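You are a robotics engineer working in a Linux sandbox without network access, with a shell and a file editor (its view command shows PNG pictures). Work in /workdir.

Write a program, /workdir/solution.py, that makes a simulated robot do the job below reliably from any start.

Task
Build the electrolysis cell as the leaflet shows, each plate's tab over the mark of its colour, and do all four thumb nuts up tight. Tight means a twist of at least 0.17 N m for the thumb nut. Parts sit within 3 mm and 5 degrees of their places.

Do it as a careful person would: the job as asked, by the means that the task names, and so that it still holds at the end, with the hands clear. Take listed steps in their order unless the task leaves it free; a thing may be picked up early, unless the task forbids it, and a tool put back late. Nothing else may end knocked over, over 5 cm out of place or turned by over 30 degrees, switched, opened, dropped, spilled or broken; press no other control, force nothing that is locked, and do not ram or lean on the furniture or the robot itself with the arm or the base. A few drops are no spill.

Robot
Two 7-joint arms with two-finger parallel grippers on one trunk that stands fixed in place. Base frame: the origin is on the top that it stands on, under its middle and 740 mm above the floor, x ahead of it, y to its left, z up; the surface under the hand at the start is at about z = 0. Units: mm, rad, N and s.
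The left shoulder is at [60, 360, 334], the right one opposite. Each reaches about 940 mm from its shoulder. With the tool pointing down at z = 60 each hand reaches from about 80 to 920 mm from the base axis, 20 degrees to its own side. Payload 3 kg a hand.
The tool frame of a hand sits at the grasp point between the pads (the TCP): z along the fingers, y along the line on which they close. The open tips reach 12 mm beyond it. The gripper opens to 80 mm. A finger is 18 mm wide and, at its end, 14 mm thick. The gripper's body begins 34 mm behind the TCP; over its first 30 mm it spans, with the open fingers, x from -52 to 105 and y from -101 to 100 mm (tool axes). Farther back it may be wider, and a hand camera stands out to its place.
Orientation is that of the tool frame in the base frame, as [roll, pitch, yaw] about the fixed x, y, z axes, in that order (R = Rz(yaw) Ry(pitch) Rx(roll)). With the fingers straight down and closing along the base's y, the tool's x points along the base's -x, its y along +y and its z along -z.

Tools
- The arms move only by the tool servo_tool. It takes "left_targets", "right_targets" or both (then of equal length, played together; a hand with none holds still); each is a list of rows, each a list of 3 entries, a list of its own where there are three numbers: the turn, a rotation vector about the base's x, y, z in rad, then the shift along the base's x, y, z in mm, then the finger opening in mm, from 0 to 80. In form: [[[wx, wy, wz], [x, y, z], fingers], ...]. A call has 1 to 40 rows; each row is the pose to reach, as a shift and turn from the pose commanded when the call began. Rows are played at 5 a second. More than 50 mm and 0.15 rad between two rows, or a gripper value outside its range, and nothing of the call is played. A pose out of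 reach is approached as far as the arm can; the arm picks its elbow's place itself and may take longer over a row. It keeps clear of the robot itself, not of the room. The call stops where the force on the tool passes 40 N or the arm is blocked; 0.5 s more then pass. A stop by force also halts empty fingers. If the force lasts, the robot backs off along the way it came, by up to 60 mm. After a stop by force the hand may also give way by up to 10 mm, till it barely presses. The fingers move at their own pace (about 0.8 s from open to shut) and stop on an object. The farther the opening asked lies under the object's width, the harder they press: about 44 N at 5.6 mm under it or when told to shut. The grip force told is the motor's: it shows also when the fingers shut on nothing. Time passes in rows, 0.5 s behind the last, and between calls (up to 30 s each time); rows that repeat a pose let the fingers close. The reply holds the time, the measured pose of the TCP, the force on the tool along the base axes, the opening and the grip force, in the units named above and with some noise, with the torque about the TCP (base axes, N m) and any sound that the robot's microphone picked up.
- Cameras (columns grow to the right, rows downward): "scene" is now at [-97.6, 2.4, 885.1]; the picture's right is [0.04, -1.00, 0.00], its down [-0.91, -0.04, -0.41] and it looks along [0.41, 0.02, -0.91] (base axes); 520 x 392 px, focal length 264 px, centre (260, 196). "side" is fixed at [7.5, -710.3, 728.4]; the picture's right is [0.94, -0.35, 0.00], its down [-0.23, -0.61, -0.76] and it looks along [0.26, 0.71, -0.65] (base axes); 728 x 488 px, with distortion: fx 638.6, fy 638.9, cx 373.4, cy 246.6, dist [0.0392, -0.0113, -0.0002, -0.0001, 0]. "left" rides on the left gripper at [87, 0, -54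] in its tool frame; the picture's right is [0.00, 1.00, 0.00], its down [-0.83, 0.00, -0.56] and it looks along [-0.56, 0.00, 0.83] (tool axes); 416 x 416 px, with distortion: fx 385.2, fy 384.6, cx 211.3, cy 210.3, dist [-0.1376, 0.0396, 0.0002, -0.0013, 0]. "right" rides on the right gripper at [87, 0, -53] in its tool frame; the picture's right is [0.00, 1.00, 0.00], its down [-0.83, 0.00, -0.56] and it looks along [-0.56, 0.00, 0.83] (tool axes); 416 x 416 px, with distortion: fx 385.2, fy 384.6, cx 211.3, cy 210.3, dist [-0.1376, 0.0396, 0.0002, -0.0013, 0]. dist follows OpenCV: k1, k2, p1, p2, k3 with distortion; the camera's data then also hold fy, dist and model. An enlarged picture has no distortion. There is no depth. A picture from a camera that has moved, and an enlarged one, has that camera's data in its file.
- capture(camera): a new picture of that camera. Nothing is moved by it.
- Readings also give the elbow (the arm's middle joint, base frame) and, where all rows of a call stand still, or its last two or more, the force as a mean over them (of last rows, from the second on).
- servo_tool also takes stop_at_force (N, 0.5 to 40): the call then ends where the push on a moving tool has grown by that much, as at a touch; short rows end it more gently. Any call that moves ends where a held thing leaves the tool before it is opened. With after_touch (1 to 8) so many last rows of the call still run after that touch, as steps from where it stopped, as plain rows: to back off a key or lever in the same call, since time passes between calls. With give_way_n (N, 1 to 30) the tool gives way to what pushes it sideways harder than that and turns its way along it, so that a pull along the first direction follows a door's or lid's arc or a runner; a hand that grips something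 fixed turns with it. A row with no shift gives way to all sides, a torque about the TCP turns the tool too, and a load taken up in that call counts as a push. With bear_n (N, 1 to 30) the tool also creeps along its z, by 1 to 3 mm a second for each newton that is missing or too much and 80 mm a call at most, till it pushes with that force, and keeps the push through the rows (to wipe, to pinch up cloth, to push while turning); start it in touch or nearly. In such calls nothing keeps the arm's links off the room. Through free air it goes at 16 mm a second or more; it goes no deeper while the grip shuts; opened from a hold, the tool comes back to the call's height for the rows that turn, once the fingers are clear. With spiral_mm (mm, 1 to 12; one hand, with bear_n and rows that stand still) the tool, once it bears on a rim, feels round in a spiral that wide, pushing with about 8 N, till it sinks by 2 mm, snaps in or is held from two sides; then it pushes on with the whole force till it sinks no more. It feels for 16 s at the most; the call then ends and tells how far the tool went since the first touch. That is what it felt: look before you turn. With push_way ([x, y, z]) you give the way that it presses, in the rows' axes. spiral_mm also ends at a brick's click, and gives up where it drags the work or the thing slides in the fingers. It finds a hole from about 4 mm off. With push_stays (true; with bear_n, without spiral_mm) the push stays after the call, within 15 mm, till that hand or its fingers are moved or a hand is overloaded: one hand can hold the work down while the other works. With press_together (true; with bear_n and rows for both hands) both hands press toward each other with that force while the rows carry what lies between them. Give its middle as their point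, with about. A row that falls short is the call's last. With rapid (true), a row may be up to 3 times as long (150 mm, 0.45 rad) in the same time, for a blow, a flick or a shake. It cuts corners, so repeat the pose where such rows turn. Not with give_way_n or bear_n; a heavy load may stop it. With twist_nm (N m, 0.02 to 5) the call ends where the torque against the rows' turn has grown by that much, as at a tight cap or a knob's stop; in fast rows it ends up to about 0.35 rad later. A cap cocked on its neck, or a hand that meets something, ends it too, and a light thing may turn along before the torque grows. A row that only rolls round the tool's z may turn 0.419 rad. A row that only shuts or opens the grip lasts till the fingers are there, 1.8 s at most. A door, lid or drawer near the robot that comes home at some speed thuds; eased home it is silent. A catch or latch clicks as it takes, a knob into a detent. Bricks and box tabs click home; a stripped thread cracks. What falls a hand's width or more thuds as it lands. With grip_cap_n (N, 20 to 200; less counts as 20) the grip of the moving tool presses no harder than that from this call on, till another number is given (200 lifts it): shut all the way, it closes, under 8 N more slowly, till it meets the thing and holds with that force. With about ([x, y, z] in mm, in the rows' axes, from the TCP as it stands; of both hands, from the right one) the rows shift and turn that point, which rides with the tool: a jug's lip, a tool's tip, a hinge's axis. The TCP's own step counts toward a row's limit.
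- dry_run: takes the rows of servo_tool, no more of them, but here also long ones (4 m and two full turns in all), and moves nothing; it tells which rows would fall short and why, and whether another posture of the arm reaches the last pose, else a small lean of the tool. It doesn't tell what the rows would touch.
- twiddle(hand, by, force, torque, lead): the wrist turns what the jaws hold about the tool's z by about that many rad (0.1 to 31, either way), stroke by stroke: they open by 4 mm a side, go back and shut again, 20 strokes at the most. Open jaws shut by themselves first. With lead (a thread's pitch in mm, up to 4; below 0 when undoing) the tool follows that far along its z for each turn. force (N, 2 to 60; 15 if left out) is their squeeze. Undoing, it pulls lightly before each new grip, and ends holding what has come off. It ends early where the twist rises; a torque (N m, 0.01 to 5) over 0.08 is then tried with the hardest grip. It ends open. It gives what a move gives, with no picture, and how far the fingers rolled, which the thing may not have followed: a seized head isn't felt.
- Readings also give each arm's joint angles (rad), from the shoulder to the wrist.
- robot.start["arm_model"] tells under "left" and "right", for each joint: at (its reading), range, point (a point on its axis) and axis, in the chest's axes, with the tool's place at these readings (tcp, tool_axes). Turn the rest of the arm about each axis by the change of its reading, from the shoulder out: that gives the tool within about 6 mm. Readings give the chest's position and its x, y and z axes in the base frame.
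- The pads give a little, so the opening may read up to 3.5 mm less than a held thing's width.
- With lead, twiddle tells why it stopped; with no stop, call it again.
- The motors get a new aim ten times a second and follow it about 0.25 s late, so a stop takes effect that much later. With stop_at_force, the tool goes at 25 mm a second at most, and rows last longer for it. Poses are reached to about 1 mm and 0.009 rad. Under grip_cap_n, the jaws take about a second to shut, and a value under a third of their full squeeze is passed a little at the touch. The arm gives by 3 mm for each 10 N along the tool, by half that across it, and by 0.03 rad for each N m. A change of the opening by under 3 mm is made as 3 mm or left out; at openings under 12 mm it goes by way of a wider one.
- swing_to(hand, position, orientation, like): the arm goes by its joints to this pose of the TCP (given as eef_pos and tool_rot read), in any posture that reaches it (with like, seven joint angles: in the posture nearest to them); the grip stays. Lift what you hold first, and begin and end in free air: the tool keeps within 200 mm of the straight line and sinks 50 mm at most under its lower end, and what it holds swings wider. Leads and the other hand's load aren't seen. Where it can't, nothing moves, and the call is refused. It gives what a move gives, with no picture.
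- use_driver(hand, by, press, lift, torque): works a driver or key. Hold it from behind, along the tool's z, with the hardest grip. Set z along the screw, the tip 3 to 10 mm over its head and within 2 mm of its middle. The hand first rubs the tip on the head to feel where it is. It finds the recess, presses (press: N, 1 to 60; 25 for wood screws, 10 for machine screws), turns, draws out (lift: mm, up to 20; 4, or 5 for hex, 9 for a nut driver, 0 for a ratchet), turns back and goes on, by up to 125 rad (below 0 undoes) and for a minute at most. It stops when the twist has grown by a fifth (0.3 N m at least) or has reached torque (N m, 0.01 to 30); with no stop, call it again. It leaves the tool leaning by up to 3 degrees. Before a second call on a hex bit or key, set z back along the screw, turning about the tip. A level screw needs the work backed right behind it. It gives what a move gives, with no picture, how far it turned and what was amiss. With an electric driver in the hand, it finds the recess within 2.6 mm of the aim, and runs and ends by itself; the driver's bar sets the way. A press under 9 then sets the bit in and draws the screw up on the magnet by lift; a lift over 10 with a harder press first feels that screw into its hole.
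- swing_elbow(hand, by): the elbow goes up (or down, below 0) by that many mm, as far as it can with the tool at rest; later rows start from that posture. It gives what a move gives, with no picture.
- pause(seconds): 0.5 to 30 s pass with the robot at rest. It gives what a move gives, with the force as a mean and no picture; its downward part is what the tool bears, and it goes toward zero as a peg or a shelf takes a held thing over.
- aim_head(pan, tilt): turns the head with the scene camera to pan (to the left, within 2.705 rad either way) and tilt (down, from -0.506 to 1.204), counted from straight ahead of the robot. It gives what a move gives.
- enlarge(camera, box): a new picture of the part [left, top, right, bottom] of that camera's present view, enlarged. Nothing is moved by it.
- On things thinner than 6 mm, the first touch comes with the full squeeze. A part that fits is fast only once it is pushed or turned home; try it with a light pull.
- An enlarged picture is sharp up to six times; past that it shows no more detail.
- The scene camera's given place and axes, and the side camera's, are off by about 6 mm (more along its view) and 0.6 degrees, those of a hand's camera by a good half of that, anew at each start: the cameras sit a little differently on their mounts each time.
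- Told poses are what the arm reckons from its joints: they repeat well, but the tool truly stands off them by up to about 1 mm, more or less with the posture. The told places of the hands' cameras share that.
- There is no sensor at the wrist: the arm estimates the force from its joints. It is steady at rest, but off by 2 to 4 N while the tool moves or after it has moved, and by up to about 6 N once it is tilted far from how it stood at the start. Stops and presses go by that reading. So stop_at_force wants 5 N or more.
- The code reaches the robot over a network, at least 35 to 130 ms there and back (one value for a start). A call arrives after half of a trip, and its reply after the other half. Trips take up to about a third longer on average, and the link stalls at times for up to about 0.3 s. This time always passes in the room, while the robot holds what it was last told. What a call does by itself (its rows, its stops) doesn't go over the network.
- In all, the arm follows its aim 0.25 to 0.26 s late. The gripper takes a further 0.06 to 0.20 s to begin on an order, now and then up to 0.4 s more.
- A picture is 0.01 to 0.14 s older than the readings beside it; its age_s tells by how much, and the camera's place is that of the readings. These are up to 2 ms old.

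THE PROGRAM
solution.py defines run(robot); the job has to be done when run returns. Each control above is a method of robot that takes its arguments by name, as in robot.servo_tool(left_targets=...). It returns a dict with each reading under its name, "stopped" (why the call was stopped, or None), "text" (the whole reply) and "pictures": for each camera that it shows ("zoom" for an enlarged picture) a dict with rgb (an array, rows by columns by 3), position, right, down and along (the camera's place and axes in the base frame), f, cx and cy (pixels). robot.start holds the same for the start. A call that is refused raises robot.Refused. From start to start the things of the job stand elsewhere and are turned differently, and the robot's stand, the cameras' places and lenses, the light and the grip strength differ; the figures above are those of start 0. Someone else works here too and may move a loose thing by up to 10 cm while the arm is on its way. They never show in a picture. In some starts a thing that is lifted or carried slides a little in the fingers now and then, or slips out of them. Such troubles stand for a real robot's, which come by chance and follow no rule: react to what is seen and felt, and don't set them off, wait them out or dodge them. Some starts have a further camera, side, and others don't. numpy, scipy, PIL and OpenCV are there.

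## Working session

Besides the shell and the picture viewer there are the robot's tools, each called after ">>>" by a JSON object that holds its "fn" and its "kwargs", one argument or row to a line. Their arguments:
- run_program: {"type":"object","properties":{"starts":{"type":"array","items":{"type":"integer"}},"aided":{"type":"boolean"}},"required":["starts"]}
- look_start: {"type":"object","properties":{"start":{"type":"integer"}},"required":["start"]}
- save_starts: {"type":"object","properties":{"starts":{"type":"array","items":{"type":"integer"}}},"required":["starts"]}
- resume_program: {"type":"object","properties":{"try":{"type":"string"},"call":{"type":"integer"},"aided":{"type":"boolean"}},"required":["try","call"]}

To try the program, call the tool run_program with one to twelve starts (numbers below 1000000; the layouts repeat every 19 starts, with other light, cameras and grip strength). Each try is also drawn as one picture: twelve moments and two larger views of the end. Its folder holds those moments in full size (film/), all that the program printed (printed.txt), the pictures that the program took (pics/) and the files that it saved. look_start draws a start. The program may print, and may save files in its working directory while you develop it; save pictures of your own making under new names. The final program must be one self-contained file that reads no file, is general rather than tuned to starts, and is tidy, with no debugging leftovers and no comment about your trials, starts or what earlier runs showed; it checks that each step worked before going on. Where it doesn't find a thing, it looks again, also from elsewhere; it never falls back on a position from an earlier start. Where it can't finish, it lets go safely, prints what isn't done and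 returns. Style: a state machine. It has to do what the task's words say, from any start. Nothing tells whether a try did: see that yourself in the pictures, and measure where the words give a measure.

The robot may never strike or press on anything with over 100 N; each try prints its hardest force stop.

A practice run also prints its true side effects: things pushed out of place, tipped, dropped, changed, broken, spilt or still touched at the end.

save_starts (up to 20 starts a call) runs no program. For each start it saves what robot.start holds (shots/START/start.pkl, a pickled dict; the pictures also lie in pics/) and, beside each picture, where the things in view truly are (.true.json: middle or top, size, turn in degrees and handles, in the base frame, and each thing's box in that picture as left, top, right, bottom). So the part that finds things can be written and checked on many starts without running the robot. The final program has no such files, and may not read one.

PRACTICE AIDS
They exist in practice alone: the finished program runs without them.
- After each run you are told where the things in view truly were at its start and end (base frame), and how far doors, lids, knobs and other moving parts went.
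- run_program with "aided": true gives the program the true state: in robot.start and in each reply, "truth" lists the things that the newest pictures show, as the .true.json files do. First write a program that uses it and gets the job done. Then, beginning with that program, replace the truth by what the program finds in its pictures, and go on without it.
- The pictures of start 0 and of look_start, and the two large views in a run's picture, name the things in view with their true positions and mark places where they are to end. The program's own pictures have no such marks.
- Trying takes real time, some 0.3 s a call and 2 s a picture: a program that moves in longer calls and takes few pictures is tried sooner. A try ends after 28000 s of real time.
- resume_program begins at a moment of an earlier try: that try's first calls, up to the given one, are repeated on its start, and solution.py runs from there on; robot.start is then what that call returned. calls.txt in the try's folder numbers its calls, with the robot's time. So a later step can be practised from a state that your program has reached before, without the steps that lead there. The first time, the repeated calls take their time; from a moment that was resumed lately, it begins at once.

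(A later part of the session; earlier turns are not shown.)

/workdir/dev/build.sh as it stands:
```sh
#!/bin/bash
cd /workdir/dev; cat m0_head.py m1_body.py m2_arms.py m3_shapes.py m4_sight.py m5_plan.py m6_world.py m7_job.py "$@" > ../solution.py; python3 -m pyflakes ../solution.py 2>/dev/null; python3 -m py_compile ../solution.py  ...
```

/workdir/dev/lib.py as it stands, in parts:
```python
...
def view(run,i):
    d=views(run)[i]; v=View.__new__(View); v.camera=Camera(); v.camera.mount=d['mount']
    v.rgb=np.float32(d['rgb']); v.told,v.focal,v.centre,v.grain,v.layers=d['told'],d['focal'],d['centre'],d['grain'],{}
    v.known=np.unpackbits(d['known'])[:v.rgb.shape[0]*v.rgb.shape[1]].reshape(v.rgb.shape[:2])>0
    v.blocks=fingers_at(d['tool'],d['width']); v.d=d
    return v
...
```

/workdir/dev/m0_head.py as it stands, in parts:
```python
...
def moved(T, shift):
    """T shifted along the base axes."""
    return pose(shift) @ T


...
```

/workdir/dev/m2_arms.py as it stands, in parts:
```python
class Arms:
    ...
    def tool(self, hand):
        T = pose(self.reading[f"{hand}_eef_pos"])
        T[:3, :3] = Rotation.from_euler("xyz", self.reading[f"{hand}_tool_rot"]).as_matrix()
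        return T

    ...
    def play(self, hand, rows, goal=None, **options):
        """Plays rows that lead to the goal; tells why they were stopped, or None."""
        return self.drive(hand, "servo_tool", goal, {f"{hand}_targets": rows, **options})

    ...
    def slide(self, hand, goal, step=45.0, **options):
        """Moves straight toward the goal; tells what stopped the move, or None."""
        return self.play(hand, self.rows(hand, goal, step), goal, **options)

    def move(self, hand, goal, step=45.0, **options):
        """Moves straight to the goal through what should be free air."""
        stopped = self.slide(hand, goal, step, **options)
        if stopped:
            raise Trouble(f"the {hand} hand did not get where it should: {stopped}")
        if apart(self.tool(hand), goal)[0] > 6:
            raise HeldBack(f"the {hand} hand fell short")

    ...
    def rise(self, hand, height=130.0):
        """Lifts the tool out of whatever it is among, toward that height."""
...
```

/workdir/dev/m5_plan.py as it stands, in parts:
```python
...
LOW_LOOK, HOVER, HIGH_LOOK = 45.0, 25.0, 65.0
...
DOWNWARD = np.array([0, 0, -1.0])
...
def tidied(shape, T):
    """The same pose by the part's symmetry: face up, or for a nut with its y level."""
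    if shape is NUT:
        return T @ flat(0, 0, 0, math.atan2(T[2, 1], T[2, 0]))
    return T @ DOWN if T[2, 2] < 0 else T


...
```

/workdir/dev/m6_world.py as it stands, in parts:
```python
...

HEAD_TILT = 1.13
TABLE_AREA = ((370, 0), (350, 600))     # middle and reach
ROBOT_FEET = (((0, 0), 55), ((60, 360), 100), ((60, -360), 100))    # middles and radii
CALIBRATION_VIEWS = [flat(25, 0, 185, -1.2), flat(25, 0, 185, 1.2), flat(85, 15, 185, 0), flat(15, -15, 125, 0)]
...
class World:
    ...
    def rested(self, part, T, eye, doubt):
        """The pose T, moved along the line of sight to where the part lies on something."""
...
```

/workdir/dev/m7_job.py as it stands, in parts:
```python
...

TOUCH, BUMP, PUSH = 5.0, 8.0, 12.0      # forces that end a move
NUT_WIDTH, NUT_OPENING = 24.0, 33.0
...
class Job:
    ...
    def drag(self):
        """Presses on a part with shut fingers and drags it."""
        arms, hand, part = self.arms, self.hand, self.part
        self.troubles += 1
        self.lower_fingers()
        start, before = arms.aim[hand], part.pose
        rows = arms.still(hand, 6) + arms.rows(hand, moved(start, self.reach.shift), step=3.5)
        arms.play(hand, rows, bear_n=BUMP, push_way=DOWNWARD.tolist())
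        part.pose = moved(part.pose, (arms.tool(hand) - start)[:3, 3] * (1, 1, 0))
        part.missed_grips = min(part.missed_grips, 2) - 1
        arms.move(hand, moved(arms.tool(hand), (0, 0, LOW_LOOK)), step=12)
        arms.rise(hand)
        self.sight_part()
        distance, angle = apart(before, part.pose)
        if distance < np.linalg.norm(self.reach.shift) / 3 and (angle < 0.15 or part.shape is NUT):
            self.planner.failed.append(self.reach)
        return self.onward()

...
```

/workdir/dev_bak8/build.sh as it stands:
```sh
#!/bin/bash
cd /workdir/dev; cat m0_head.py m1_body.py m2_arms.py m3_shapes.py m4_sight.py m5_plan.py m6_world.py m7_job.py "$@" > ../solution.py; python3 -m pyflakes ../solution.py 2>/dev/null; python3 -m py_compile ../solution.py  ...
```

View /workdir/v/a.png

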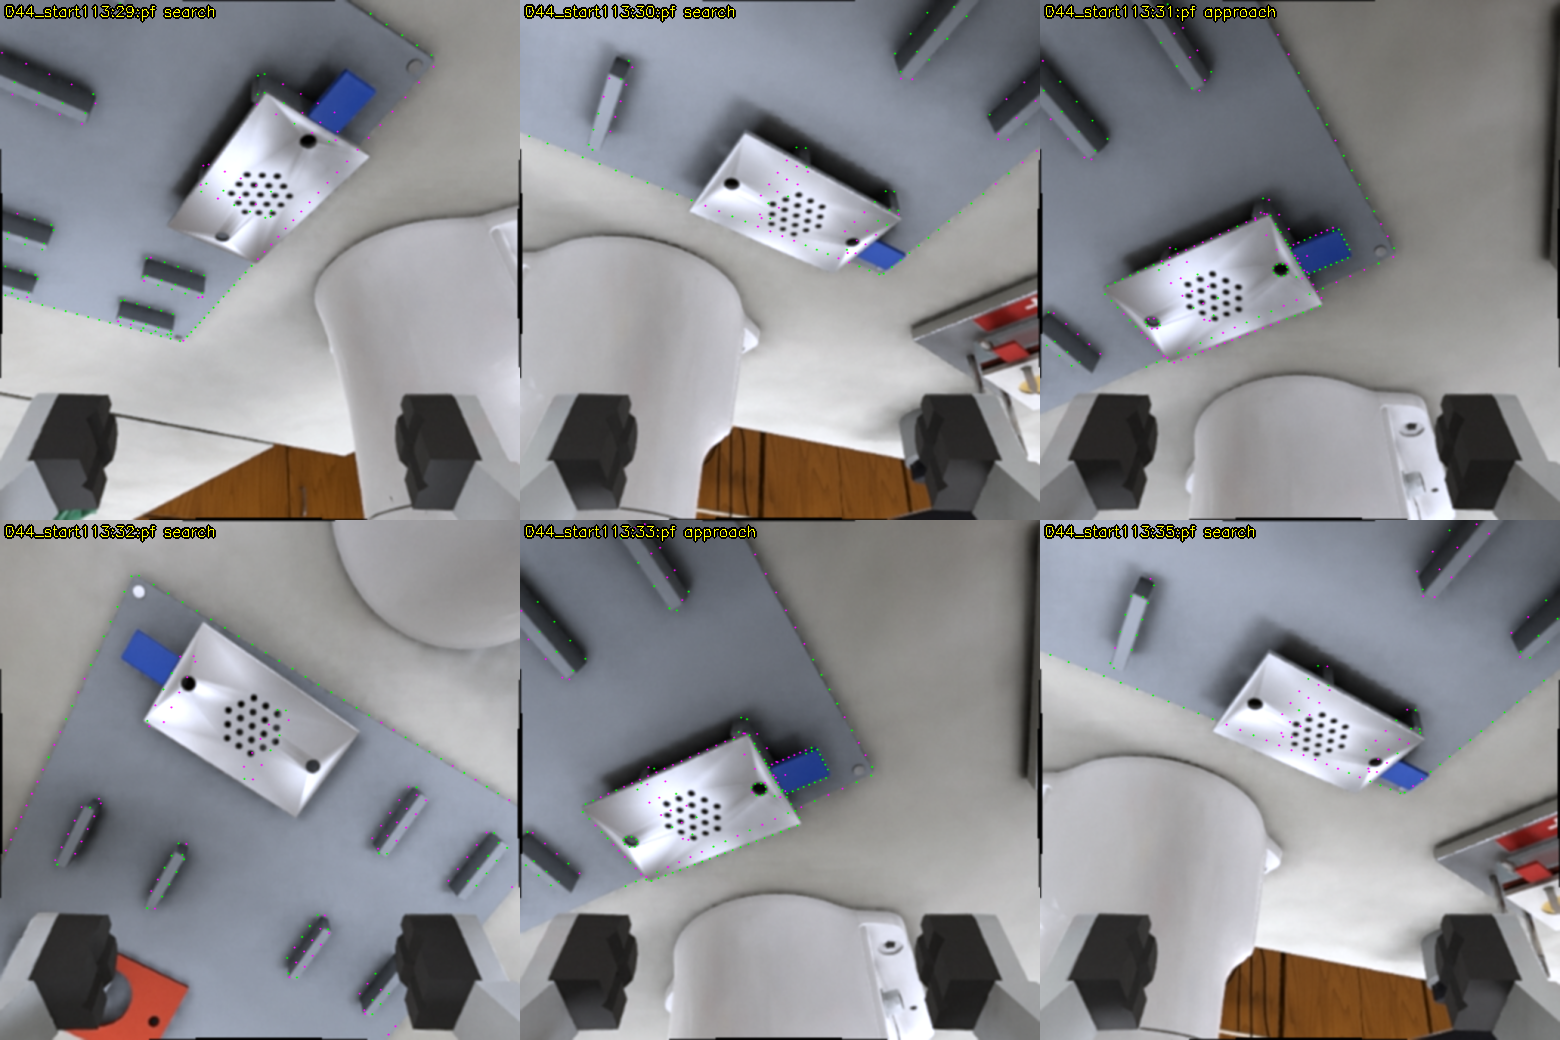

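```bash
cd /workdir/dev; grep -n "rested" *.py | cut -c1-170; sed -n 895,960p ../runs/044_start98/log.txt | cut -c1-330
```

```text
m6_world.py:171:                        part.pose, part.leads = self.rested(part, T, view.eye, 25), []
m6_world.py:190:    def rested(self, part, T, eye, doubt):
m6_world.py:219:            part.pose, part.seen_close, part.leads = self.rested(part, T, view.eye, 6), True, []
m6_world.py:227:        part.pose, part.seen_close = self.rested(part, T, view.eye, 3.5), True
m6_world.py:240:        part.pose = self.rested(part, part.pose, view.eye, 3.5)
  look 82 r
    fit thumb nut (153.2 -38.4 94.7 y31 t0) 0.61  err[ 0.2 -0.4 -0.3] tt0
    fit thumb nut (153.4 -38.3 94.9 y31 t0) 0.61  err[ 0.4 -0.3 -0.1] tt0
    fit thumb nut (153.2 -38.4 94.7 y31 t0) 0.61  err[ 0.2 -0.4 -0.3] tt0
    fit thumb nut (153.0 -38.6 94.6 y31 t0) 0.62  err[-0.  -0.6 -0.4] tt0
    fit thumb nut (152.9 -38.6 94.5 y31 t1) 0.60  err[-0.1 -0.6 -0.5] tt0
    fit thumb nut (152.6 -38.8 94.3 y31 t1) 0.59  err[-0.4 -0.8 -0.7] tt0
    fit thumb nut (151.9 -39.2 93.7 y31 t3) 0.47  err[-1.1 -1.2 -1.3] tt0
    fit thumb nut (154.2 -37.8 95.5 y31 t1) 0.57  err[1.2 0.2 0.5] tt0
    fit thumb nut (153.8 -38.1 95.1 y31 t1) 0.60  err[ 0.8 -0.1  0.1] tt0
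    fit thumb nut (153.5 -38.3 94.9 y31 t1) 0.61  err[ 0.5 -0.3 -0.1] tt0
    fit thumb nut (152.5 -38.9 94.9 y31 t11) 0.39  err[-0.5 -0.9 -0.1] tt0
    fit thumb nut (152.1 -39.1 94.6 y31 t11) 0.39  err[-0.9 -1.1 -0.4] tt0
    fit thumb nut (149.7 -40.4 92.0 y31 t11) 0.32  err[-3.3 -2.4 -3. ] tt0
    fit thumb nut (153.3 -38.4 94.8 y31 t0) 0.61  err[ 0.3 -0.4 -0.2] tt0
    best_fit cell base (179.8 -78.1 0.0 y1 t0) 0.62  err[-0.2 -0.1  0. ] tt0
    fit cell base (179.8 -78.1 0.0 y1 t0) 0.78  err[-0.2 -0.1  0. ] tt0
   plan right (153.3 -38.3 86.9 y31 t180) c-1.0 w24.0 o0   part (318.4 -429.7 7.5 y0 t0) held (-0.4 0.1 7.4 y-0 t180) cpu2
THREAD thumb nut 11
  #492 823.8 servo r  [153.4 -38.1  96.6] y31 t0 w 21.8 g 29.7 F [-1.4, 0.9, 0.4] Mz 0.21  
  #493 824.5 servo r  [153.4 -38.1  96.7] y31 t0 w 21.8 g 30.0 F [-1.4, 1.0, 0.4] Mz 0.23  
  #494 825.3 servo r  [153.4 -38.1  96.7] y31 t0 w 21.8 g 29.9 F [-1.5, 1.0, 0.5] Mz 0.23  
  #495 826.1 servo r  [153.4 -38.1  96.7] y31 t0 w 21.8 g 30.0 F [-1.4, 1.0, 0.4] Mz 0.23  
  #496 827.7 servo r {'stop_at_force': 5.0} [153.5 -38.3  92.4] y31 t0 w 21.8 g 29.8 F [-1.2, 2.9, -1.5] Mz 0.22 stopped in row 5 (right hand): the force on the tool changed by as muc 
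  #497 829.4 servo r {'bear_n': 5.0, 'about': [-0.28988139951380276, -0.30521926908726016, -7.447425479399584]} [153.8 -38.7  89.3] y-4 t0 w 21.8 g 30.1 F [-0.9, -1.2, 1.6] Mz 0.15 stopped in row 6 (right hand): the force on the tool passed its limit  
TROUBLE thread the right wrist was stopped in its turn: stopped in row 6 (right hand): the force on the tool passed its limit at 40 N (the readings are from after the stop); the commanded pose is now the measured one
RECOVER thumb nut 11
  #498 830.5 servo r {'stop_at_force': 11.0} [153.6 -38.9  89.3] y-4 t0 w 21.4 g 29.3 F [0.9, 2.4, -4.3] Mz 0.16 stopped in row 2 (right hand): the force on the tool changed by as muc 
  #499 831.6 servo r  [153.6 -38.9  89.3] y-4 t0 w 31.6 g 0.0 F [0.4, 0.2, -0.5] Mz 0.19  
  #500 832.8 servo r  [153.8 -38.  114.7] y-4 t0 w 31.6 g 0.0 F [-0.8, -0.1, -0.1] Mz 0.16  
  #501 834.0 servo r  [153.5 -38.5 149.5] y-4 t0 w 31.6 g 0.0 F [0.2, -0.2, -1.9] Mz 0.09  
  #502 834.8 servo r  [153.2 -39.  176.8] y-4 t0 w 31.6 g 0.1 F [-0.7, -0.3, -2.7] Mz 0.11  
RUN_DOWN  12
  #503 836.6 swing r  [153.  -38.8 181.7] y1 t0 w 31.6 g 0.1 F [-1.7, -0.5, -1.9] Mz 0.05  
  #504 837.8 servo r  [153.5 -38.9 127.4] y1 t0 w 31.6 g 0.0 F [0.0, 0.7, -0.3] Mz 0.01  
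  look 83 r
    best_fit cell base (180.1 -78.1 0.0 y1 t0) 0.60  err[ 1.1 -0.1  0. ] tt0
    fit cell base (180.1 -78.1 -0.0 y1 t0) 0.71  err[ 1.1 -0.1 -0. ] tt0
  #507 840.4 servo r  [153.4 -38.8 111.9] y1 t0 w 31.6 g 0.1 F [-0.6, 0.2, 0.7] Mz 0.15  
  #508 841.8 servo r {'stop_at_force': 8.0} [153.5 -38.6  92.9] y1 t0 w 31.6 g 0.1 F [-0.3, 0.2, 1.1] Mz 0.2  
  #509 842.5 servo r  [153.6 -38.7  92.6] y1 t0 w 31.6 g 0.1 F [-0.1, 0.1, 1.4] Mz 0.22  
  #510 843.3 servo r  [153.6 -38.7  92.6] y1 t0 w 31.6 g 0.0 F [-0.1, 0.1, 1.4] Mz 0.2  
  #511 844.1 servo r  [153.5 -38.7  91.5] y1 t0 w 31.6 g 0.1 F [-0.2, -0.6, 1.4] Mz 0.21  
  #512 844.9 servo r  [153.  -38.8  91.5] y1 t0 w 31.6 g 0.0 F [0.6, -0.9, 0.4] Mz 0.2  
  #513 846.2 servo r {'grip_cap_n': 20} [153.  -38.7  91.4] y1 t0 w 21.8 g 17.7 F [0.6, -1.3, 0.8] Mz 0.17  
  #514 848.6 servo r  [152.8 -38.4  90.9] y167 t0 w 21.8 g 18.7 F [-0.5, -1.1, 0.0] Mz 0.15  
  #515 849.6 servo r  [152.8 -38.4  90.8] y166 t0 w 32.6 g 0.1 F [-0.4, -0.9, 0.0] Mz 0.15  
  #516 852.0 servo r  [153.1 -38.4  91.7] y1 t0 w 32.6 g 0.1 F [-1.5, 0.2, -0.1] Mz 0.22  
   STROKE nut 3 a3.4 twist 0.00 h4.96
  #517 852.8 servo r  [153.1 -38.4  91.7] y1 t0 w 32.6 g 0.0 F [-1.2, 0.3, -0.1] Mz 0.24  
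  #518 853.5 servo r  [153.1 -38.4  91.7] y1 t0 w 32.6 g 0.0 F [-1.2, 0.3, -0.1] Mz 0.26  
  #519 854.3 servo r  [153.4 -39.   91.5] y1 t0 w 32.6 g 0.1 F [-1.8, 0.1, 0.0] Mz 0.22  
  #520 855.1 servo r  [153.4 -39.   91.5] y1 t0 w 32.6 g 0.1 F [-1.7, 0.0, 0.1] Mz 0.23  
  #521 856.4 servo r {'grip_cap_n': 20} [153.4 -38.6  91.6] y1 t0 w 23.1 g 17.7 F [-1.3, 0.3, 0.4] Mz 0.26  
  #522 859.3 servo r  [153.3 -38.7  91.1] y166 t0 w 22.8 g 18.0 F [-1.8, -1.0, -0.6] Mz 0.04  
  #523 860.3 servo r  [153.3 -38.6  91.1] y166 t0 w 32.6 g 0.0 F [1.1, -0.4, -1.0] Mz 0.04  
  #524 863.0 servo r  [153.9 -38.8  90.7] y1 t0 w 32.6 g 0.1 F [-0.5, -0.4, -0.6] Mz 0.1  
   STROKE nut 3 a3.4 twist 0.00 h4.42
  #525 863.8 servo r  [153.8 -38.7  90.7] y1 t0 w 32.6 g 0.1 F [-0.5, -0.4, -0.5] Mz 0.1  
  #526 864.5 servo r  [153.8 -38.7  90.7] y1 t0 w 32.6 g 0.0 F [-0.6, -0.4, -0.6] Mz 0.09  
  #527 865.3 servo r  [153.8 -38.7  90.7] y1 t0 w 32.6 g 0.0 F [-0.5, -0.4, -0.5] Mz 0.1  
  #528 866.1 servo r  [153.8 -38.7  90.7] y1 t0 w 32.6 g 0.1 F [-0.6, -0.4, -0.5] Mz 0.1  
  #529 867.4 servo r {'grip_cap_n': 20} [153.3 -38.4  90.8] y1 t0 w 23.5 g 16.8 F [-1.1, -0.4, -0.7] Mz 0.04  
  #530 869.8 servo r  [152.7 -38.6  90.2] y166 t0 w 23.5 g 17.5 F [-4.7, 0.1, -0.9] Mz 0.09  
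  #531 870.8 servo r  [153.6 -38.6  90.1] y166 t0 w 33.3 g 0.0 F [-1.3, 0.3, -1.6] Mz 0.17  
  #532 873.3 servo r  [153.1 -38.3  90.1] y1 t0 w 33.3 g 0.1 F [2.0, -0.1, -1.8] Mz 0.1  
```

```bash
cd /workdir/dev; sed -n 890,935p ../runs/044_start99/log.txt | cut -c1-220; sed -n 195,225p ../runs/044_start89/log.txt | cut -c1-220
```

```text
THREAD thumb nut 11
  #468 692.9 servo l  [293.1  75.3  98. ] y138 t0 w 22.4 g 27.7 F [-1.7, -1.1, 0.4] Mz -0.01  
  #469 693.6 servo l  [292.9  75.4  97.9] y138 t0 w 22.4 g 28.1 F [-1.7, -1.1, 0.4] Mz -0.01  
  #470 694.4 servo l  [292.9  74.7  97. ] y137 t0 w 22.4 g 28.1 F [-2.0, -1.0, 0.5] Mz 0.06  
  #471 695.2 servo l  [293.   74.6  97.1] y137 t0 w 22.4 g 27.7 F [-2.0, -1.0, 0.4] Mz 0.07  
  #472 696.8 servo l {'stop_at_force': 5.0} [292.9  74.6  92.9] y138 t0 w 21.4 g 23.8 F [0.0, 2.1, -0.4] Mz 0.04 stopped in row 5 (left hand): the force on the tool changed by as much 
  #473 702.4 servo l {'bear_n': 5.0, 'about': [-0.45889415901802977, -0.13969430608010214, -7.975987541195337]} [292.6  74.9  92.3] y-57 t0 w 21.4 g 24.1 F [0.1, 2.3, 5.4] Mz 0.09  
  #474 704.9 servo l {'stop_at_force': 11.0} [291.2  74.8  92.2] y-57 t0 w 21.4 g 23.9 F [-2.9, -0.6, -0.2] Mz 0.0 stopped in row 10 (left hand): the force on the tool changed by as muc 
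  #475 706.2 servo l  [291.2  74.8  92.2] y-57 t0 w 31.4 g 0.1 F [-1.9, 0.0, 0.0] Mz 0.01  
  #476 707.4 servo l  [291.1  74.6 117.1] y-57 t0 w 31.4 g 0.1 F [-1.3, 0.6, -0.3] Mz 0.01  
  #477 708.6 servo l  [291.1  75.  152.4] y-57 t0 w 31.4 g 0.0 F [-2.3, 0.7, -1.3] Mz -0.04  
  #478 709.3 servo l  [290.9  75.6 178. ] y-57 t0 w 31.4 g 0.0 F [-0.1, 1.9, -0.5] Mz -0.07  
RUN_DOWN  12
  #479 713.7 swing l  [432.  245.2 822.4] y112 t34 w 31.4 g 0.1 F [-0.9, 1.2, -1.4] Mz 0.2  
  #480 716.1 swing r  [190.1 173.4 240.8] y-12 t0 w 31.7 g 0.1 F [-0.7, -1.1, 0.5] Mz 0.09  
  #481 717.1 swing r  [254.3 109.  181.4] y-12 t0 w 31.7 g 0.0 F [-2.3, -1.2, -1.9] Mz 0.01  
  #482 718.3 servo r  [253.4 110.2 127.1] y-12 t0 w 31.7 g 0.2 F [0.1, -0.4, 0.2] Mz 0.0  
  look 83 r
    best_fit cell base (298.0 121.2 0.1 y137 t0) 0.44  err[-1.   0.2  0.1] tt0
    locate cell base (299.3 120.9 1.1 y137 t0) 0.40  err[ 0.3 -0.1  1.1] tt0
    fit cell base (298.0 121.2 0.1 y137 t0) 0.44  err[-1.   0.2  0.1] tt0
TROUBLE run_down the cell is not where it was
RECOVER  12
FIND_CELL  12
  #485 721.9 swing r  [253.7 110.1 216.4] y-12 t0 w 31.7 g 0.0 F [-1.8, -1.7, 0.2] Mz -0.08  
  #486 724.2 swing r  [ 432.2 -245.8  823. ] y-112 t34 w 31.7 g 0.1 F [-0.2, 0.1, 0.0] Mz -0.04  
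    search cell base (300.5 122.3 -4.6 y137 t0) 0.85  err[ 1.5  1.3 -4.6] tt0
    search cell base (312.3 188.5 -5.7 y-166 t0) 0.10  err[13.3 67.5 -5.7] tt0
RUN_DOWN  12
  #495 731.8 swing r  [188.2 173.8 240.9] y17 t0 w 31.7 g 0.0 F [-0.6, -0.4, 0.3] Mz 0.11  
  #496 732.8 swing r  [252.7 109.5 181.6] y17 t0 w 31.7 g 0.0 F [-1.3, -1.5, -1.7] Mz 0.02  
  #497 734.0 servo r  [251.8 111.  126.2] y17 t0 w 31.7 g 0.0 F [-0.4, -0.9, 0.8] Mz 0.12  
  look 84 r
    best_fit cell base (299.1 120.6 0.5 y137 t0) 0.56  err[ 0.1 -0.4  0.5] tt0
    fit cell base (299.1 120.6 0.6 y137 t0) 0.71  err[ 0.1 -0.4  0.6] tt0
  #500 736.5 servo r  [252.3 109.6 111.4] y17 t0 w 31.7 g 0.2 F [0.2, -1.4, -0.3] Mz 0.04  
  #501 737.9 servo r {'stop_at_force': 8.0} [252.4 109.6  91.7] y17 t0 w 31.7 g 0.1 F [-1.0, -0.7, 0.2] Mz 0.03  
  #502 738.6 servo r  [252.3 109.5  91.8] y17 t0 w 31.7 g 0.0 F [-1.1, -0.6, 0.3] Mz 0.02  
  #503 739.4 servo r  [252.3 109.5  91.8] y17 t0 w 31.7 g 0.2 F [-1.1, -0.7, 0.2] Mz 0.03  
  #504 740.2 servo r  [252.3 109.5  91.8] y17 t0 w 31.7 g 0.0 F [-1.1, -0.7, 0.2] Mz 0.04  
  #505 740.9 servo r  [252.1 109.5  90.5] y17 t0 w 31.7 g 0.1 F [-0.7, -0.2, 0.0] Mz 0.0  
  #506 742.3 servo r {'grip_cap_n': 20} [252.3 109.2  90.8] y17 t0 w 22.8 g 19.7 F [-1.1, 0.0, 1.0] Mz 0.02  
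  #507 744.7 servo r  [252.6 109.5  90.2] y170 t0 w 21.8 g 20.9 F [0.0, -0.6, 0.7] Mz 0.05  
  #508 745.6 servo r  [252.6 109.5  90.2] y171 t0 w 32.7 g 0.1 F [0.6, -1.5, 1.0] Mz 0.04  
  #509 748.1 servo r  [252.4 109.6  90.4] y17 t0 w 32.7 g 0.0 F [-0.9, -0.5, -1.2] Mz 0.02  
   STROKE nut 0 a3.6 twist 0.00 h4.42
  look 22 r
    locate membrane frame (385.9 353.0 17.4 y93 t24) 0.83  err[ 0.9 -0.  -0.6] tt24
    locate gasket (277.9 349.8 18.9 y-89 t0) 0.74  err[ 0.9 -0.2 -1.1] tt0
    best_fit sheet tray (359.0 269.1 -0.1 y0 t0) 0.55 
  #117 175.1 servo r  [360.2 345.7 144.1] y-120 t0 w 0.0 g 0.1 F [-0.2, -0.8, -0.7] Mz 0.0  
  #118 178.3 servo r {'stop_at_force': 12.0} [363.  351.   79.5] y-120 t0 w 0.0 g 0.2 F [-0.9, -0.9, 0.8] Mz -0.04  
  look 23 r
    locate membrane frame (385.6 352.7 19.3 y93 t25) 0.77  err[ 0.6 -0.3  1.3] tt24
    best_fit sheet tray (359.1 268.9 -0.1 y0 t0) 0.52 
   plan right (363.7 352.0 33.7 y-120 t180) c8.4 w0.0 o0  [-24.   -1.4   0. ] part (386.0 353.3 18.4 y93 t25) held None cpu6
DRAG membrane frame 2
  #121 183.2 servo r  [363.8 352.4  69.1] y-120 t0 w 0.0 g 0.1 F [0.4, -1.1, 0.0] Mz -0.03  
  #122 184.5 servo r {'stop_at_force': 8.0} [363.6 352.2  49.6] y-120 t0 w 0.0 g 0.0 F [-0.7, -0.8, 0.1] Mz 0.1  
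  #123 185.7 servo r {'stop_at_force': 5.0} [363.8 351.8  39.1] y-120 t0 w 0.0 g 0.1 F [0.3, -0.6, -1.6] Mz 0.11  
  #124 188.0 servo r {'stop_at_force': 5.0} [364.  352.4  34. ] y-120 t0 w 0.0 g 0.0 F [-1.1, -0.2, 0.2] Mz 0.1 stopped in row 9 (right hand): the force on the tool changed by as muc 
  #125 191.1 servo r {'bear_n': 8.0, 'push_way': [0.0, 0.0, -1.0]} [340.8 352.8  33.8] y-120 t0 w 0.0 g 0.3 F [1.2, 0.0, 8.0] Mz 0.08  
  #126 192.5 servo r  [339.5 350.7  72.7] y-120 t0 w 0.0 g 0.1 F [-0.4, -0.5, -1.9] Mz -0.04  
TROUBLE drag the right hand fell short
RECOVER membrane frame 2
  #127 193.6 servo r  [339.8 350.6 107.5] y-120 t0 w 0.0 g 0.0 F [-0.1, -1.8, -2.0] Mz 0.02  
  #128 194.4 servo r  [340.5 349.9 129.4] y-120 t0 w 0.0 g 0.0 F [-0.6, -0.8, -1.8] Mz -0.06  
CHOOSE membrane frame 2
   plan right (340.5 352.4 36.9 y180 t180) c10.1 w0.0 o0  [-31.9  -1.8   0. ] part (362.8 353.7 18.4 y93 t25) held None cpu4
APPROACH membrane frame 2
  #129 200.7 swing r  [339.8 351.8 146.4] y180 t0 w 0.0 g 0.1 F [-0.4, -1.4, -0.8] Mz 0.09  
  look 24 r
    locate membrane frame (373.6 354.4 20.2 y91 t1) 0.84  err[ 0.6 -0.6  0.2] tt0
    best_fit sheet tray (359.0 268.9 -0.1 y0 t0) 0.56 
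  #132 205.7 swing r  [373.6 354.  133.1] y-89 t0 w 0.0 g 0.1 F [0.7, 0.4, -0.4] Mz 0.04  
  look 25 r
    locate membrane frame (374.0 354.8 20.2 y91 t0) 0.87  err[ 1.  -0.2  0.2] tt0
```

```bash
cd /workdir/dev; python3 - <<'E'
s=open('m6_world.py').read()
s=s.replace("self.rested(part, T, view.eye, 25)","self.rested(part, T, view.eye)").replace("self.rested(part, T, view.eye, 6)","self.rested(part, T, view.eye)")
s=s.replace("self.rested(part, T, view.eye, 3.5)","self.rested(part, T, view.eye)").replace("self.rested(part, part.pose, view.eye, 3.5)","self.rested(part, part.pose, view.eye)")
old='''    def rested(self, part, T, eye, doubt):
        """The pose T, moved along the line of sight to where the part lies on something."""
        shape, T = part.shape, tidied(part.shape, T)
'''
new='''    def rested(self, part, T, eye):
        """The pose T, moved along the line of sight to where the part lies on something."""
        shape, T, doubt = part.shape, tidied(part.shape, T), DEPTH_DOUBT * math.dist(eye, T[:3, 3])
'''
assert old in s; s=s.replace(old,new)
s=s.replace("HEAD_TILT = 1.13\n","HEAD_TILT = 1.13\nDEPTH_DOUBT = 0.028     # by what share of its distance a view may misjudge a part's height\n")
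open('m6_world.py','w').write(s)
s=open('m7_job.py').read()
old="        arms.move(hand, moved(arms.tool(hand), (0, 0, LOW_LOOK)), step=12)\n        arms.rise(hand)\n"
new="        arms.slide(hand, moved(arms.tool(hand), (0, 0, LOW_LOOK)), step=12)\n        arms.rise(hand)\n"
assert old in s; s=s.replace(old,new)
open('m7_job.py','w').write(s)
E
grep -n "rested" dbg.py res.py mkres.py; cat mkres.py; python3 mkres.py 044_start95 36 4 470,220,10 && ./build.sh dbg.py res.py
```

```text
# mkres.py run look steps  -> res.py ; prints the call to resume from
from lib import *
run,i,steps=sys.argv[1],int(sys.argv[2]),int(sys.argv[3])
V=views(run); d=V[i]
L=open(f'/workdir/runs/{run}/log.txt').read().split('\n')
refused=sum('REFUSED' in l and int(l.split()[0][1:])<=d['n'] for l in L if l.startswith('  #'))
l=lambda T:None if T is None else np.round(T,6).tolist()
cams={}
for h in HANDS:
    v=[x for x in V[:i+1] if x['hand']==h][-1]; cams[h]=(l(v['mount']),l(inverse(v['tool'])@v['told']))
S=dict(cell=l(d['cell']),built=[(n,l(T)) for n,T in d['built']],loose=[(n,l(T)) for n,T in d['loose']],fixtures=[l(T) for n,T in d['fixtures']],cams=cams,steps=steps,lead=None)
if len(sys.argv)>4: S['lead']=[float(x) for x in sys.argv[4].split(',')]
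open('res.py','w').write('\n_S='+repr(S)+'''
def run(robot):
    SH={s.name:s for s in (GASKET,ANODE,CATHODE,MEMBRANE,BLOCK,BAR,NUT)}; A=lambda T:None if T is None else np.array(T)
    def init(self,arms):
        self.arms=arms; self.cameras={n:Camera() for n in ('scene',*HANDS)}; self.seats={h:A(_S['cams'][h][1]) for h in HANDS}
        for h in HANDS: self.cameras[h].mount=A(_S['cams'][h][0])
    Eyes.__init__=init
    job=_J['job']=Job(robot); _J['truth']=robot.start.get('truth',[]); W=job.world
    for h in HANDS: job.arms.opening[h]=float(job.arms.width(h))
    job.room.cell=A(_S['cell']); job.cell_lost=False; job.uncalibrated=[]; job.uninspected=[]
    for t,T in zip(W.trays+[W.leaflet],_S['fixtures']): t.pose=A(T)
    job.room.leaflet=W.leaflet.pose
    W.loose=[Thing(SH[n],A(T)) for n,T in _S['loose']]; W.built=[Thing(SH[n],A(T)) for n,T in _S['built']]
    job.nuts=[t for t in W.built if t.shape is NUT]; job.todo=job.todo[len(W.built):]; end=len(job.todo)-_S['steps']
    if _S['lead']: W.unknown(job.step.shape)[0].leads=[np.array(_S['lead'])]
    Job.clear_view=lambda self:self.onward()
    onward=Job.onward
    Job.onward=lambda self:State.DONE if len(self.todo)<=end else onward(self)
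    try: job.run()
    except Exception: _log(traceback.format_exc()); raise
    finally: _log('END', job.arms.reading['clock'], _J.get('tr')); pickle.dump(_VIEWS, open('views.pkl', 'wb'))
''')
print('call',d['n']-refused,d['state'],len(d['built']))
call 199 search 4
2566 ../solution.py
```

```bash
cd /workdir/dev; python3 mkres.py 044_start95 36 1 470,220,10 && ./build.sh dbg.py res.py
```

```text
call 199 search 4
2566 ../solution.py
```

>>> {"fn": "resume_program", "kwargs": {
  "try": "044_start95",
  "call": 199,
  "aided": true
}}

```text
start 95: the program ran to its end; ended at 384 s after 55 calls; force stops 1, the hardest at 44 N; side effects: none; picture: runs/045_start95/film.png
truly, at the start (base frame, mm): cell base middle [238.0, 20.0, 40.0], turned 27.0 degrees; cell gasket middle [261.0, 337.0, 20.0], turned -95.0 degrees; anode plate middle [373.0, 211.0, 20.0], turned -86.0 degrees; membrane frame middle [345.0, 342.0, 20.0], turned -100.0 degrees; cathode plate middle [274.0, 203.0, 20.0], turned -99.0 degrees; cell gasket middle [460.0, 220.0, 14.0], turned -97.0 degrees; top cell block middle [141.0, -165.0, 9.0], turned 157.0 degrees; clamp bar middle [423.0, -237.0, 17.0], turned -85.0 degrees; clamp bar middle [388.0, -292.0, 18.0], turned -89.0 degrees; thumb nut middle [289.0, -126.0, 8.0], turned -18.0 degrees; thumb nut middle [592.0, -280.0, 8.0], turned 4.0 degrees; thumb nut middle [468.0, -192.0, 12.0], turned 135.0 degrees; thumb nut middle [414.0, -330.0, 12.0], turned 168.0 degrees; leaflet middle [634.0, -1.0, 133.0], turned -89.0 degrees
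truly, at the end (base frame, mm): cell base middle [238.0, 20.0, 40.0], turned 27.0 degrees; cell gasket middle [238.0, 20.0, 32.0], turned -154.0 degrees; anode plate middle [228.0, 15.0, 35.0], turned 26.0 degrees; membrane frame middle [239.0, 19.0, 38.0], turned -153.0 degrees; cathode plate middle [249.0, 25.0, 42.0], turned 27.0 degrees; cell gasket middle [238.0, 20.0, 45.0], turned -154.0 degrees; top cell block middle [141.0, -165.0, 9.0], turned 157.0 degrees; clamp bar middle [423.0, -237.0, 17.0], turned -85.0 degrees; clamp bar middle [388.0, -292.0, 18.0], turned -89.0 degrees; thumb nut middle [289.0, -126.0, 8.0], turned -18.0 degrees; thumb nut middle [592.0, -280.0, 8.0], turned 4.0 degrees; thumb nut middle [468.0, -192.0, 12.0], turned 135.0 degrees; thumb nut middle [414.0, -330.0, 12.0], turned 168.0 degrees; leaflet middle [634.0, -1.0, 133.0], turned -89.0 degrees
Not done: top block not on; clamp bar not on; clamp bar not on; thumb nut not on; thumb nut not on; thumb nut not on; thumb nut not on; thumb nuts not all tight
```

```bash
cd /workdir/dev; cut -c1-240 ../runs/045_start95/log.txt | head -90
```

```text
CHOOSE gasket 4
SEARCH gasket 4
  #1 290.1 servo r  [469.8 199.1 169.8] y-90 t0 w 62.5 g 0.0 F [-0.3, -1.0, -1.1] Mz -0.03  
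  look 0 r
    search gasket (470.4 219.8 12.0 y84 t18) 0.77  err[-0.6  0.8 -2. ] tt18
    search gasket (465.4 154.1 12.4 y-91 t10) 0.17  err[ -5.6 -64.9  -1.6] tt18
    search gasket (472.8 267.0 9.4 y-93 t24) 0.14  err[ 1.8 48.  -4.6] tt18
CHOOSE gasket 4
   plan right (487.1 217.5 24.6 y180 t180) c9.8 w0.0 o0  [ 0. 60.  0.] part (470.4 219.3 13.0 y84 t18) held None cpu6
APPROACH gasket 4
  #4 300.1 swing r  [486.5 217.5 134.7] y180 t0 w 62.5 g 0.0 F [-1.1, 0.0, 1.3] Mz 0.02  
  look 1 r
    locate gasket (470.7 218.9 13.0 y84 t19) 0.82  err[-0.3 -0.1 -1. ] tt18
    best_fit sheet tray (360.2 270.8 -0.6 y-0 t0) 0.58 
    best_fit leaflet (540.3 -10.6 0.0 y1 t0) 0.71  err[ 2.7 -7.9  0. ] tt0
  #7 312.1 servo r  [486.3 217.4 134.3] y180 t0 w 0.0 g 1.6 F [-1.1, -0.1, 1.2] Mz 0.04  
  #8 315.3 servo r {'stop_at_force': 12.0} [487.3 216.6  69.6] y180 t0 w 0.0 g 1.2 F [-0.1, 1.4, -0.2] Mz 0.1  
  look 2 r
    locate gasket (471.0 218.9 13.2 y84 t19) 0.79  err[ 0.  -0.1 -0.8] tt18
    best_fit sheet tray (360.3 270.7 -0.6 y0 t0) 0.60 
    best_fit leaflet (540.3 -10.6 0.0 y1 t0) 0.62  err[ 2.8 -7.9  0. ] tt0
   plan right (487.9 217.2 24.5 y180 t180) c8.0 w0.0 o0  [ 0. 60.  0.] part (471.2 218.9 13.0 y84 t19) held None cpu15
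DRAG gasket 4
  #11 323.5 servo r  [488.4 217.   59.9] y-180 t0 w 0.0 g 2.1 F [0.0, 0.3, 1.9] Mz -0.04  
  #12 324.9 servo r {'stop_at_force': 8.0} [487.6 217.   40.9] y-180 t0 w 0.0 g 2.0 F [0.4, 0.3, 1.9] Mz -0.15  
  #13 326.1 servo r {'stop_at_force': 5.0} [487.6 217.   29.2] y180 t0 w 0.0 g 1.7 F [-1.5, -1.5, 0.5] Mz -0.04  
  #14 328.2 servo r {'stop_at_force': 5.0} [488.  217.3  21.9] y180 t0 w 0.0 g 1.4 F [-0.8, -0.8, 2.5] Mz -0.02  
  #15 332.9 servo r {'bear_n': 8.0, 'push_way': [0.0, 0.0, -1.0]} [487.4 244.3  21.8] y-180 t2 w 0.0 g 0.1 F [-1.0, -5.6, 3.7] Mz -0.03 stopped in row 20 (right hand): the force on the tool passed its limit 
  #16 334.2 servo r  [487.8 244.1  67.2] y-180 t1 w 0.0 g 0.0 F [-3.6, -1.6, 1.2] Mz -0.21  
  #17 335.4 servo r  [487.8 243.9 102.6] y-180 t1 w 0.0 g 0.0 F [-2.7, -0.7, 1.9] Mz -0.15  
  #18 336.2 servo r  [487.7 243.  130.4] y-180 t1 w 0.0 g 0.0 F [-1.0, -0.6, 0.8] Mz -0.14  
  look 3 r
    locate gasket (471.4 241.7 15.3 y102 t12) 0.79  err[ 0.4 -0.3 -0.7] tt11
    best_fit sheet tray (360.3 269.9 -0.6 y0 t0) 0.55 
CHOOSE gasket 4
   plan right (470.1 250.1 19.3 y-78 t168) c2.0 w56.0 o66   part (471.5 241.7 15.2 y102 t12) held None cpu2
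APPROACH gasket 4
  #21 342.3 swing r  [472.1 250.2 129.6] y-78 t12 w 0.0 g 0.0 F [0.5, 0.1, 1.0] Mz -0.23  
  look 4 r
    locate gasket (470.9 242.0 14.8 y102 t11) 0.76  err[-0.1  0.  -1.2] tt11
    best_fit sheet tray (360.3 270.2 -0.6 y-0 t0) 0.52 
  #24 346.6 servo r  [472.  250.1 129.3] y-78 t12 w 66.0 g 0.1 F [0.5, 0.0, 0.9] Mz -0.25  
  #25 349.8 servo r {'stop_at_force': 12.0} [472.4 250.5  63.7] y-78 t12 w 66.0 g 0.1 F [0.3, -0.7, 1.7] Mz -0.15  
  look 5 r
    locate gasket (471.0 242.0 15.3 y102 t11) 0.85  err[-0.   0.  -0.7] tt11
    best_fit sheet tray (360.2 271.1 -0.7 y-0 t0) 0.60 
   plan right (469.5 250.3 18.9 y-78 t169) c0.3 w56.0 o66   part (471.0 241.9 15.4 y102 t11) held None cpu4
GRIP gasket 4
  #28 353.5 servo r  [471.6 251.3  54.1] y-78 t12 w 66.0 g 0.0 F [-0.4, -2.0, 3.0] Mz -0.11  
  #29 354.8 servo r {'stop_at_force': 8.0} [470.7 250.1  35.2] y-78 t12 w 66.0 g 0.0 F [-0.4, -2.4, 1.0] Mz 0.05  
  #30 355.6 servo r  [470.9 250.3  34.7] y-78 t11 w 66.0 g 0.0 F [-0.8, -3.2, 1.4] Mz -0.06  
  #31 357.0 servo r {'stop_at_force': 5.0} [469.7 250.7  19.3] y-78 t11 w 66.0 g 0.1 F [-1.3, -1.4, 1.1] Mz 0.11  
  #32 358.2 servo r {'grip_cap_n': 20} [471.3 250.3  19.2] y-78 t11 w 53.0 g 16.8 F [1.8, 0.4, 0.7] Mz 0.04  
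  #33 359.6 servo r  [470.  250.6  34. ] y-78 t11 w 52.8 g 15.4 F [-1.8, -0.8, -1.4] Mz -0.27  
  #34 360.7 servo r  [472.1 251.1  63. ] y-78 t11 w 52.8 g 16.0 F [-0.7, -1.0, -2.1] Mz -0.39  
  #35 361.9 servo r  [471.1 250.2 128.2] y-78 t11 w 52.8 g 15.8 F [0.8, -1.0, 0.1] Mz -0.28  
CARRY gasket 4
  look 6 r
    best_fit gasket (472.5 243.2 123.2 y102 t10) 0.52  err[-0.5  2.2 -1.8] tt12
    best_fit gasket (472.9 241.7 125.5 y102 t12) 0.65  err[-0.1  0.7  0.5] tt12
  #38 365.7 swing r  [362.8 182.  155.8] y-114 t5 w 52.8 g 15.9 F [-0.3, -1.7, 1.5] Mz -0.22  
  #39 367.7 swing r  [244.9  22.5 146.1] y-153 t1 w 52.8 g 16.0 F [-1.7, -1.3, -0.1] Mz -0.17  
   plan right (245.2 23.1 55.8 y-153 t180) c0.9 w56.0 o0   part (471.0 241.9 15.4 y102 t11) held (8.0 0.1 4.5 y-180 t180) cpu1
ALIGN gasket 4
  look 7 r
    best_fit gasket (238.7 20.3 140.4 y27 t3) 0.54  err[ 0.7  1.3 -0.6] tt0
    best_fit gasket (237.8 19.0 141.4 y26 t0) 0.63  err[-0.2  0.   0.4] tt0
    best_fit cell base (238.4 19.8 0.0 y27 t0) 0.72  err[ 0.4 -0.2  0. ] tt0
    fit cell base (238.4 19.8 0.0 y27 t0) 0.72  err[ 0.4 -0.2  0. ] tt0
  #42 370.8 servo r  [245.7  24.   97.3] y-153 t1 w 52.8 g 16.2 F [-1.4, 0.6, -0.8] Mz -0.04  
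  #43 372.4 servo r {'stop_at_force': 8.0} [245.5  23.7  72.7] y-153 t1 w 52.8 g 16.0 F [0.3, -0.1, 0.4] Mz 0.01  
  look 8 r
    best_fit gasket (240.1 21.1 66.4 y26 t2) 0.53  err[ 2.1  1.1 -1.6] tt0
    best_fit gasket (238.3 20.2 68.4 y26 t0) 0.65  err[0.3 0.2 0.4] tt0
    best_fit cell base (238.2 19.8 0.0 y27 t0) 0.66  err[ 0.2 -0.2  0. ] tt0
    fit cell base (238.2 19.8 0.0 y27 t0) 0.66  err[ 0.2 -0.2  0. ] tt0
   plan right (245.4 23.4 55.8 y-153 t180) c-1.2 w56.0 o0   part (471.0 241.9 15.4 y102 t11) held (8.0 0.1 4.6 y-180 t180) cpu1
INSERT gasket 4
  #46 375.0 servo r  [245.7  23.9  69.4] y-153 t1 w 52.8 g 15.7 F [0.9, -0.6, 0.3] Mz 0.05  
  #47 375.8 servo r  [245.6  23.8  69.4] y-153 t1 w 52.8 g 15.9 F [1.0, -0.6, 0.2] Mz 0.06  
  #48 376.6 servo r  [245.6  23.8  69.4] y-153 t1 w 52.8 g 15.9 F [0.9, -0.6, 0.3] Mz 0.06  
  #49 377.4 servo r  [245.5  23.2  68.8] y-153 t0 w 52.8 g 15.7 F [0.9, -0.5, 0.1] Mz 0.0  
  #50 379.0 servo r {'stop_at_force': 12.0} [244.8  23.2  55.5] y-153 t0 w 55.0 g 21.6 F [-0.5, -0.4, 0.1] Mz 0.02  
  #51 380.4 servo r  [244.8  23.2  55.5] y-153 t1 w 64.0 g 0.0 F [-0.5, -0.3, 0.3] Mz 0.03  
  #52 381.6 servo r  [245.3  23.   80.6] y-153 t1 w 64.0 g 0.0 F [-1.0, -0.7, 1.3] Mz -0.41  
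  #53 382.8 servo r  [245.3  23.6 146.2] y-153 t0 w 64.0 g 0.2 F [-1.4, -0.1, 0.6] Mz -0.25  
CHECK gasket 4
  look 9 r
    best_fit cell base (238.1 20.0 0.0 y27 t0) 0.73  err[ 0.1 -0.   0. ] tt0
    fit cell base (238.1 20.0 0.0 y27 t0) 0.73  err[ 0.1 -0.   0. ] tt0
```

```bash
cd /workdir/dev; python3 - <<'E'
s=open('m7_job.py').read()
old="arms.play(hand, rows, bear_n=BUMP, push_way=DOWNWARD.tolist())\n        part.pose"
new="arms.play(hand, rows, bear_n=BUMP, push_way=DOWNWARD.tolist(), stop_at_force=SNAG)\n        part.pose"
assert old in s; s=s.replace(old,new)
s=s.replace("TOUCH, BUMP, PUSH = 5.0, 8.0, 12.0      # forces that end a move","TOUCH, BUMP, PUSH, SNAG = 5.0, 8.0, 12.0, 22.0      # forces that end a move")
open('m7_job.py','w').write(s)
E
./build.sh dbg.py res.py
```

```text
2566 ../solution.py
```

>>> {"fn": "resume_program", "kwargs": {
  "try": "044_start95",
  "call": 199,
  "aided": true
}}

```text
start 95: the program ran to its end; ended at 620 s after 180 calls; force stops 1, the hardest at 40 N; side effects: none; picture: runs/046_start95/film.png
truly, at the start (base frame, mm): cell base middle [238.0, 20.0, 40.0], turned 27.0 degrees; cell gasket middle [261.0, 337.0, 20.0], turned -95.0 degrees; anode plate middle [373.0, 211.0, 20.0], turned -86.0 degrees; membrane frame middle [345.0, 342.0, 20.0], turned -100.0 degrees; cathode plate middle [274.0, 203.0, 20.0], turned -99.0 degrees; cell gasket middle [460.0, 220.0, 14.0], turned -97.0 degrees; top cell block middle [141.0, -165.0, 9.0], turned 157.0 degrees; clamp bar middle [423.0, -237.0, 17.0], turned -85.0 degrees; clamp bar middle [388.0, -292.0, 18.0], turned -89.0 degrees; thumb nut middle [289.0, -126.0, 8.0], turned -18.0 degrees; thumb nut middle [592.0, -280.0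, 8.0], turned 4.0 degrees; thumb nut middle [468.0, -192.0, 12.0], turned 135.0 degrees; thumb nut middle [414.0, -330.0, 12.0], turned 168.0 degrees; leaflet middle [634.0, -1.0, 133.0], turned -89.0 degrees
truly, at the end (base frame, mm): cell base middle [238.0, 20.0, 40.0], turned 27.0 degrees; cell gasket middle [238.0, 20.0, 32.0], turned -154.0 degrees; anode plate middle [228.0, 15.0, 35.0], turned 26.0 degrees; membrane frame middle [239.0, 19.0, 38.0], turned -153.0 degrees; cathode plate middle [249.0, 25.0, 42.0], turned 27.0 degrees; cell gasket middle [238.0, 20.0, 45.0], turned -154.0 degrees; top cell block middle [141.0, -165.0, 9.0], turned 157.0 degrees; clamp bar middle [423.0, -237.0, 17.0], turned -85.0 degrees; clamp bar middle [388.0, -292.0, 18.0], turned -89.0 degrees; thumb nut middle [289.0, -126.0, 8.0], turned -18.0 degrees; thumb nut middle [414.0, -330.0, 12.0], turned 168.0 degrees; leaflet middle [634.0, -1.0, 133.0], turned -89.0 degrees
Not done: top block not on; clamp bar not on; clamp bar not on; thumb nut not on; thumb nut not on; thumb nut not on; thumb nut not on; thumb nuts not all tight
```

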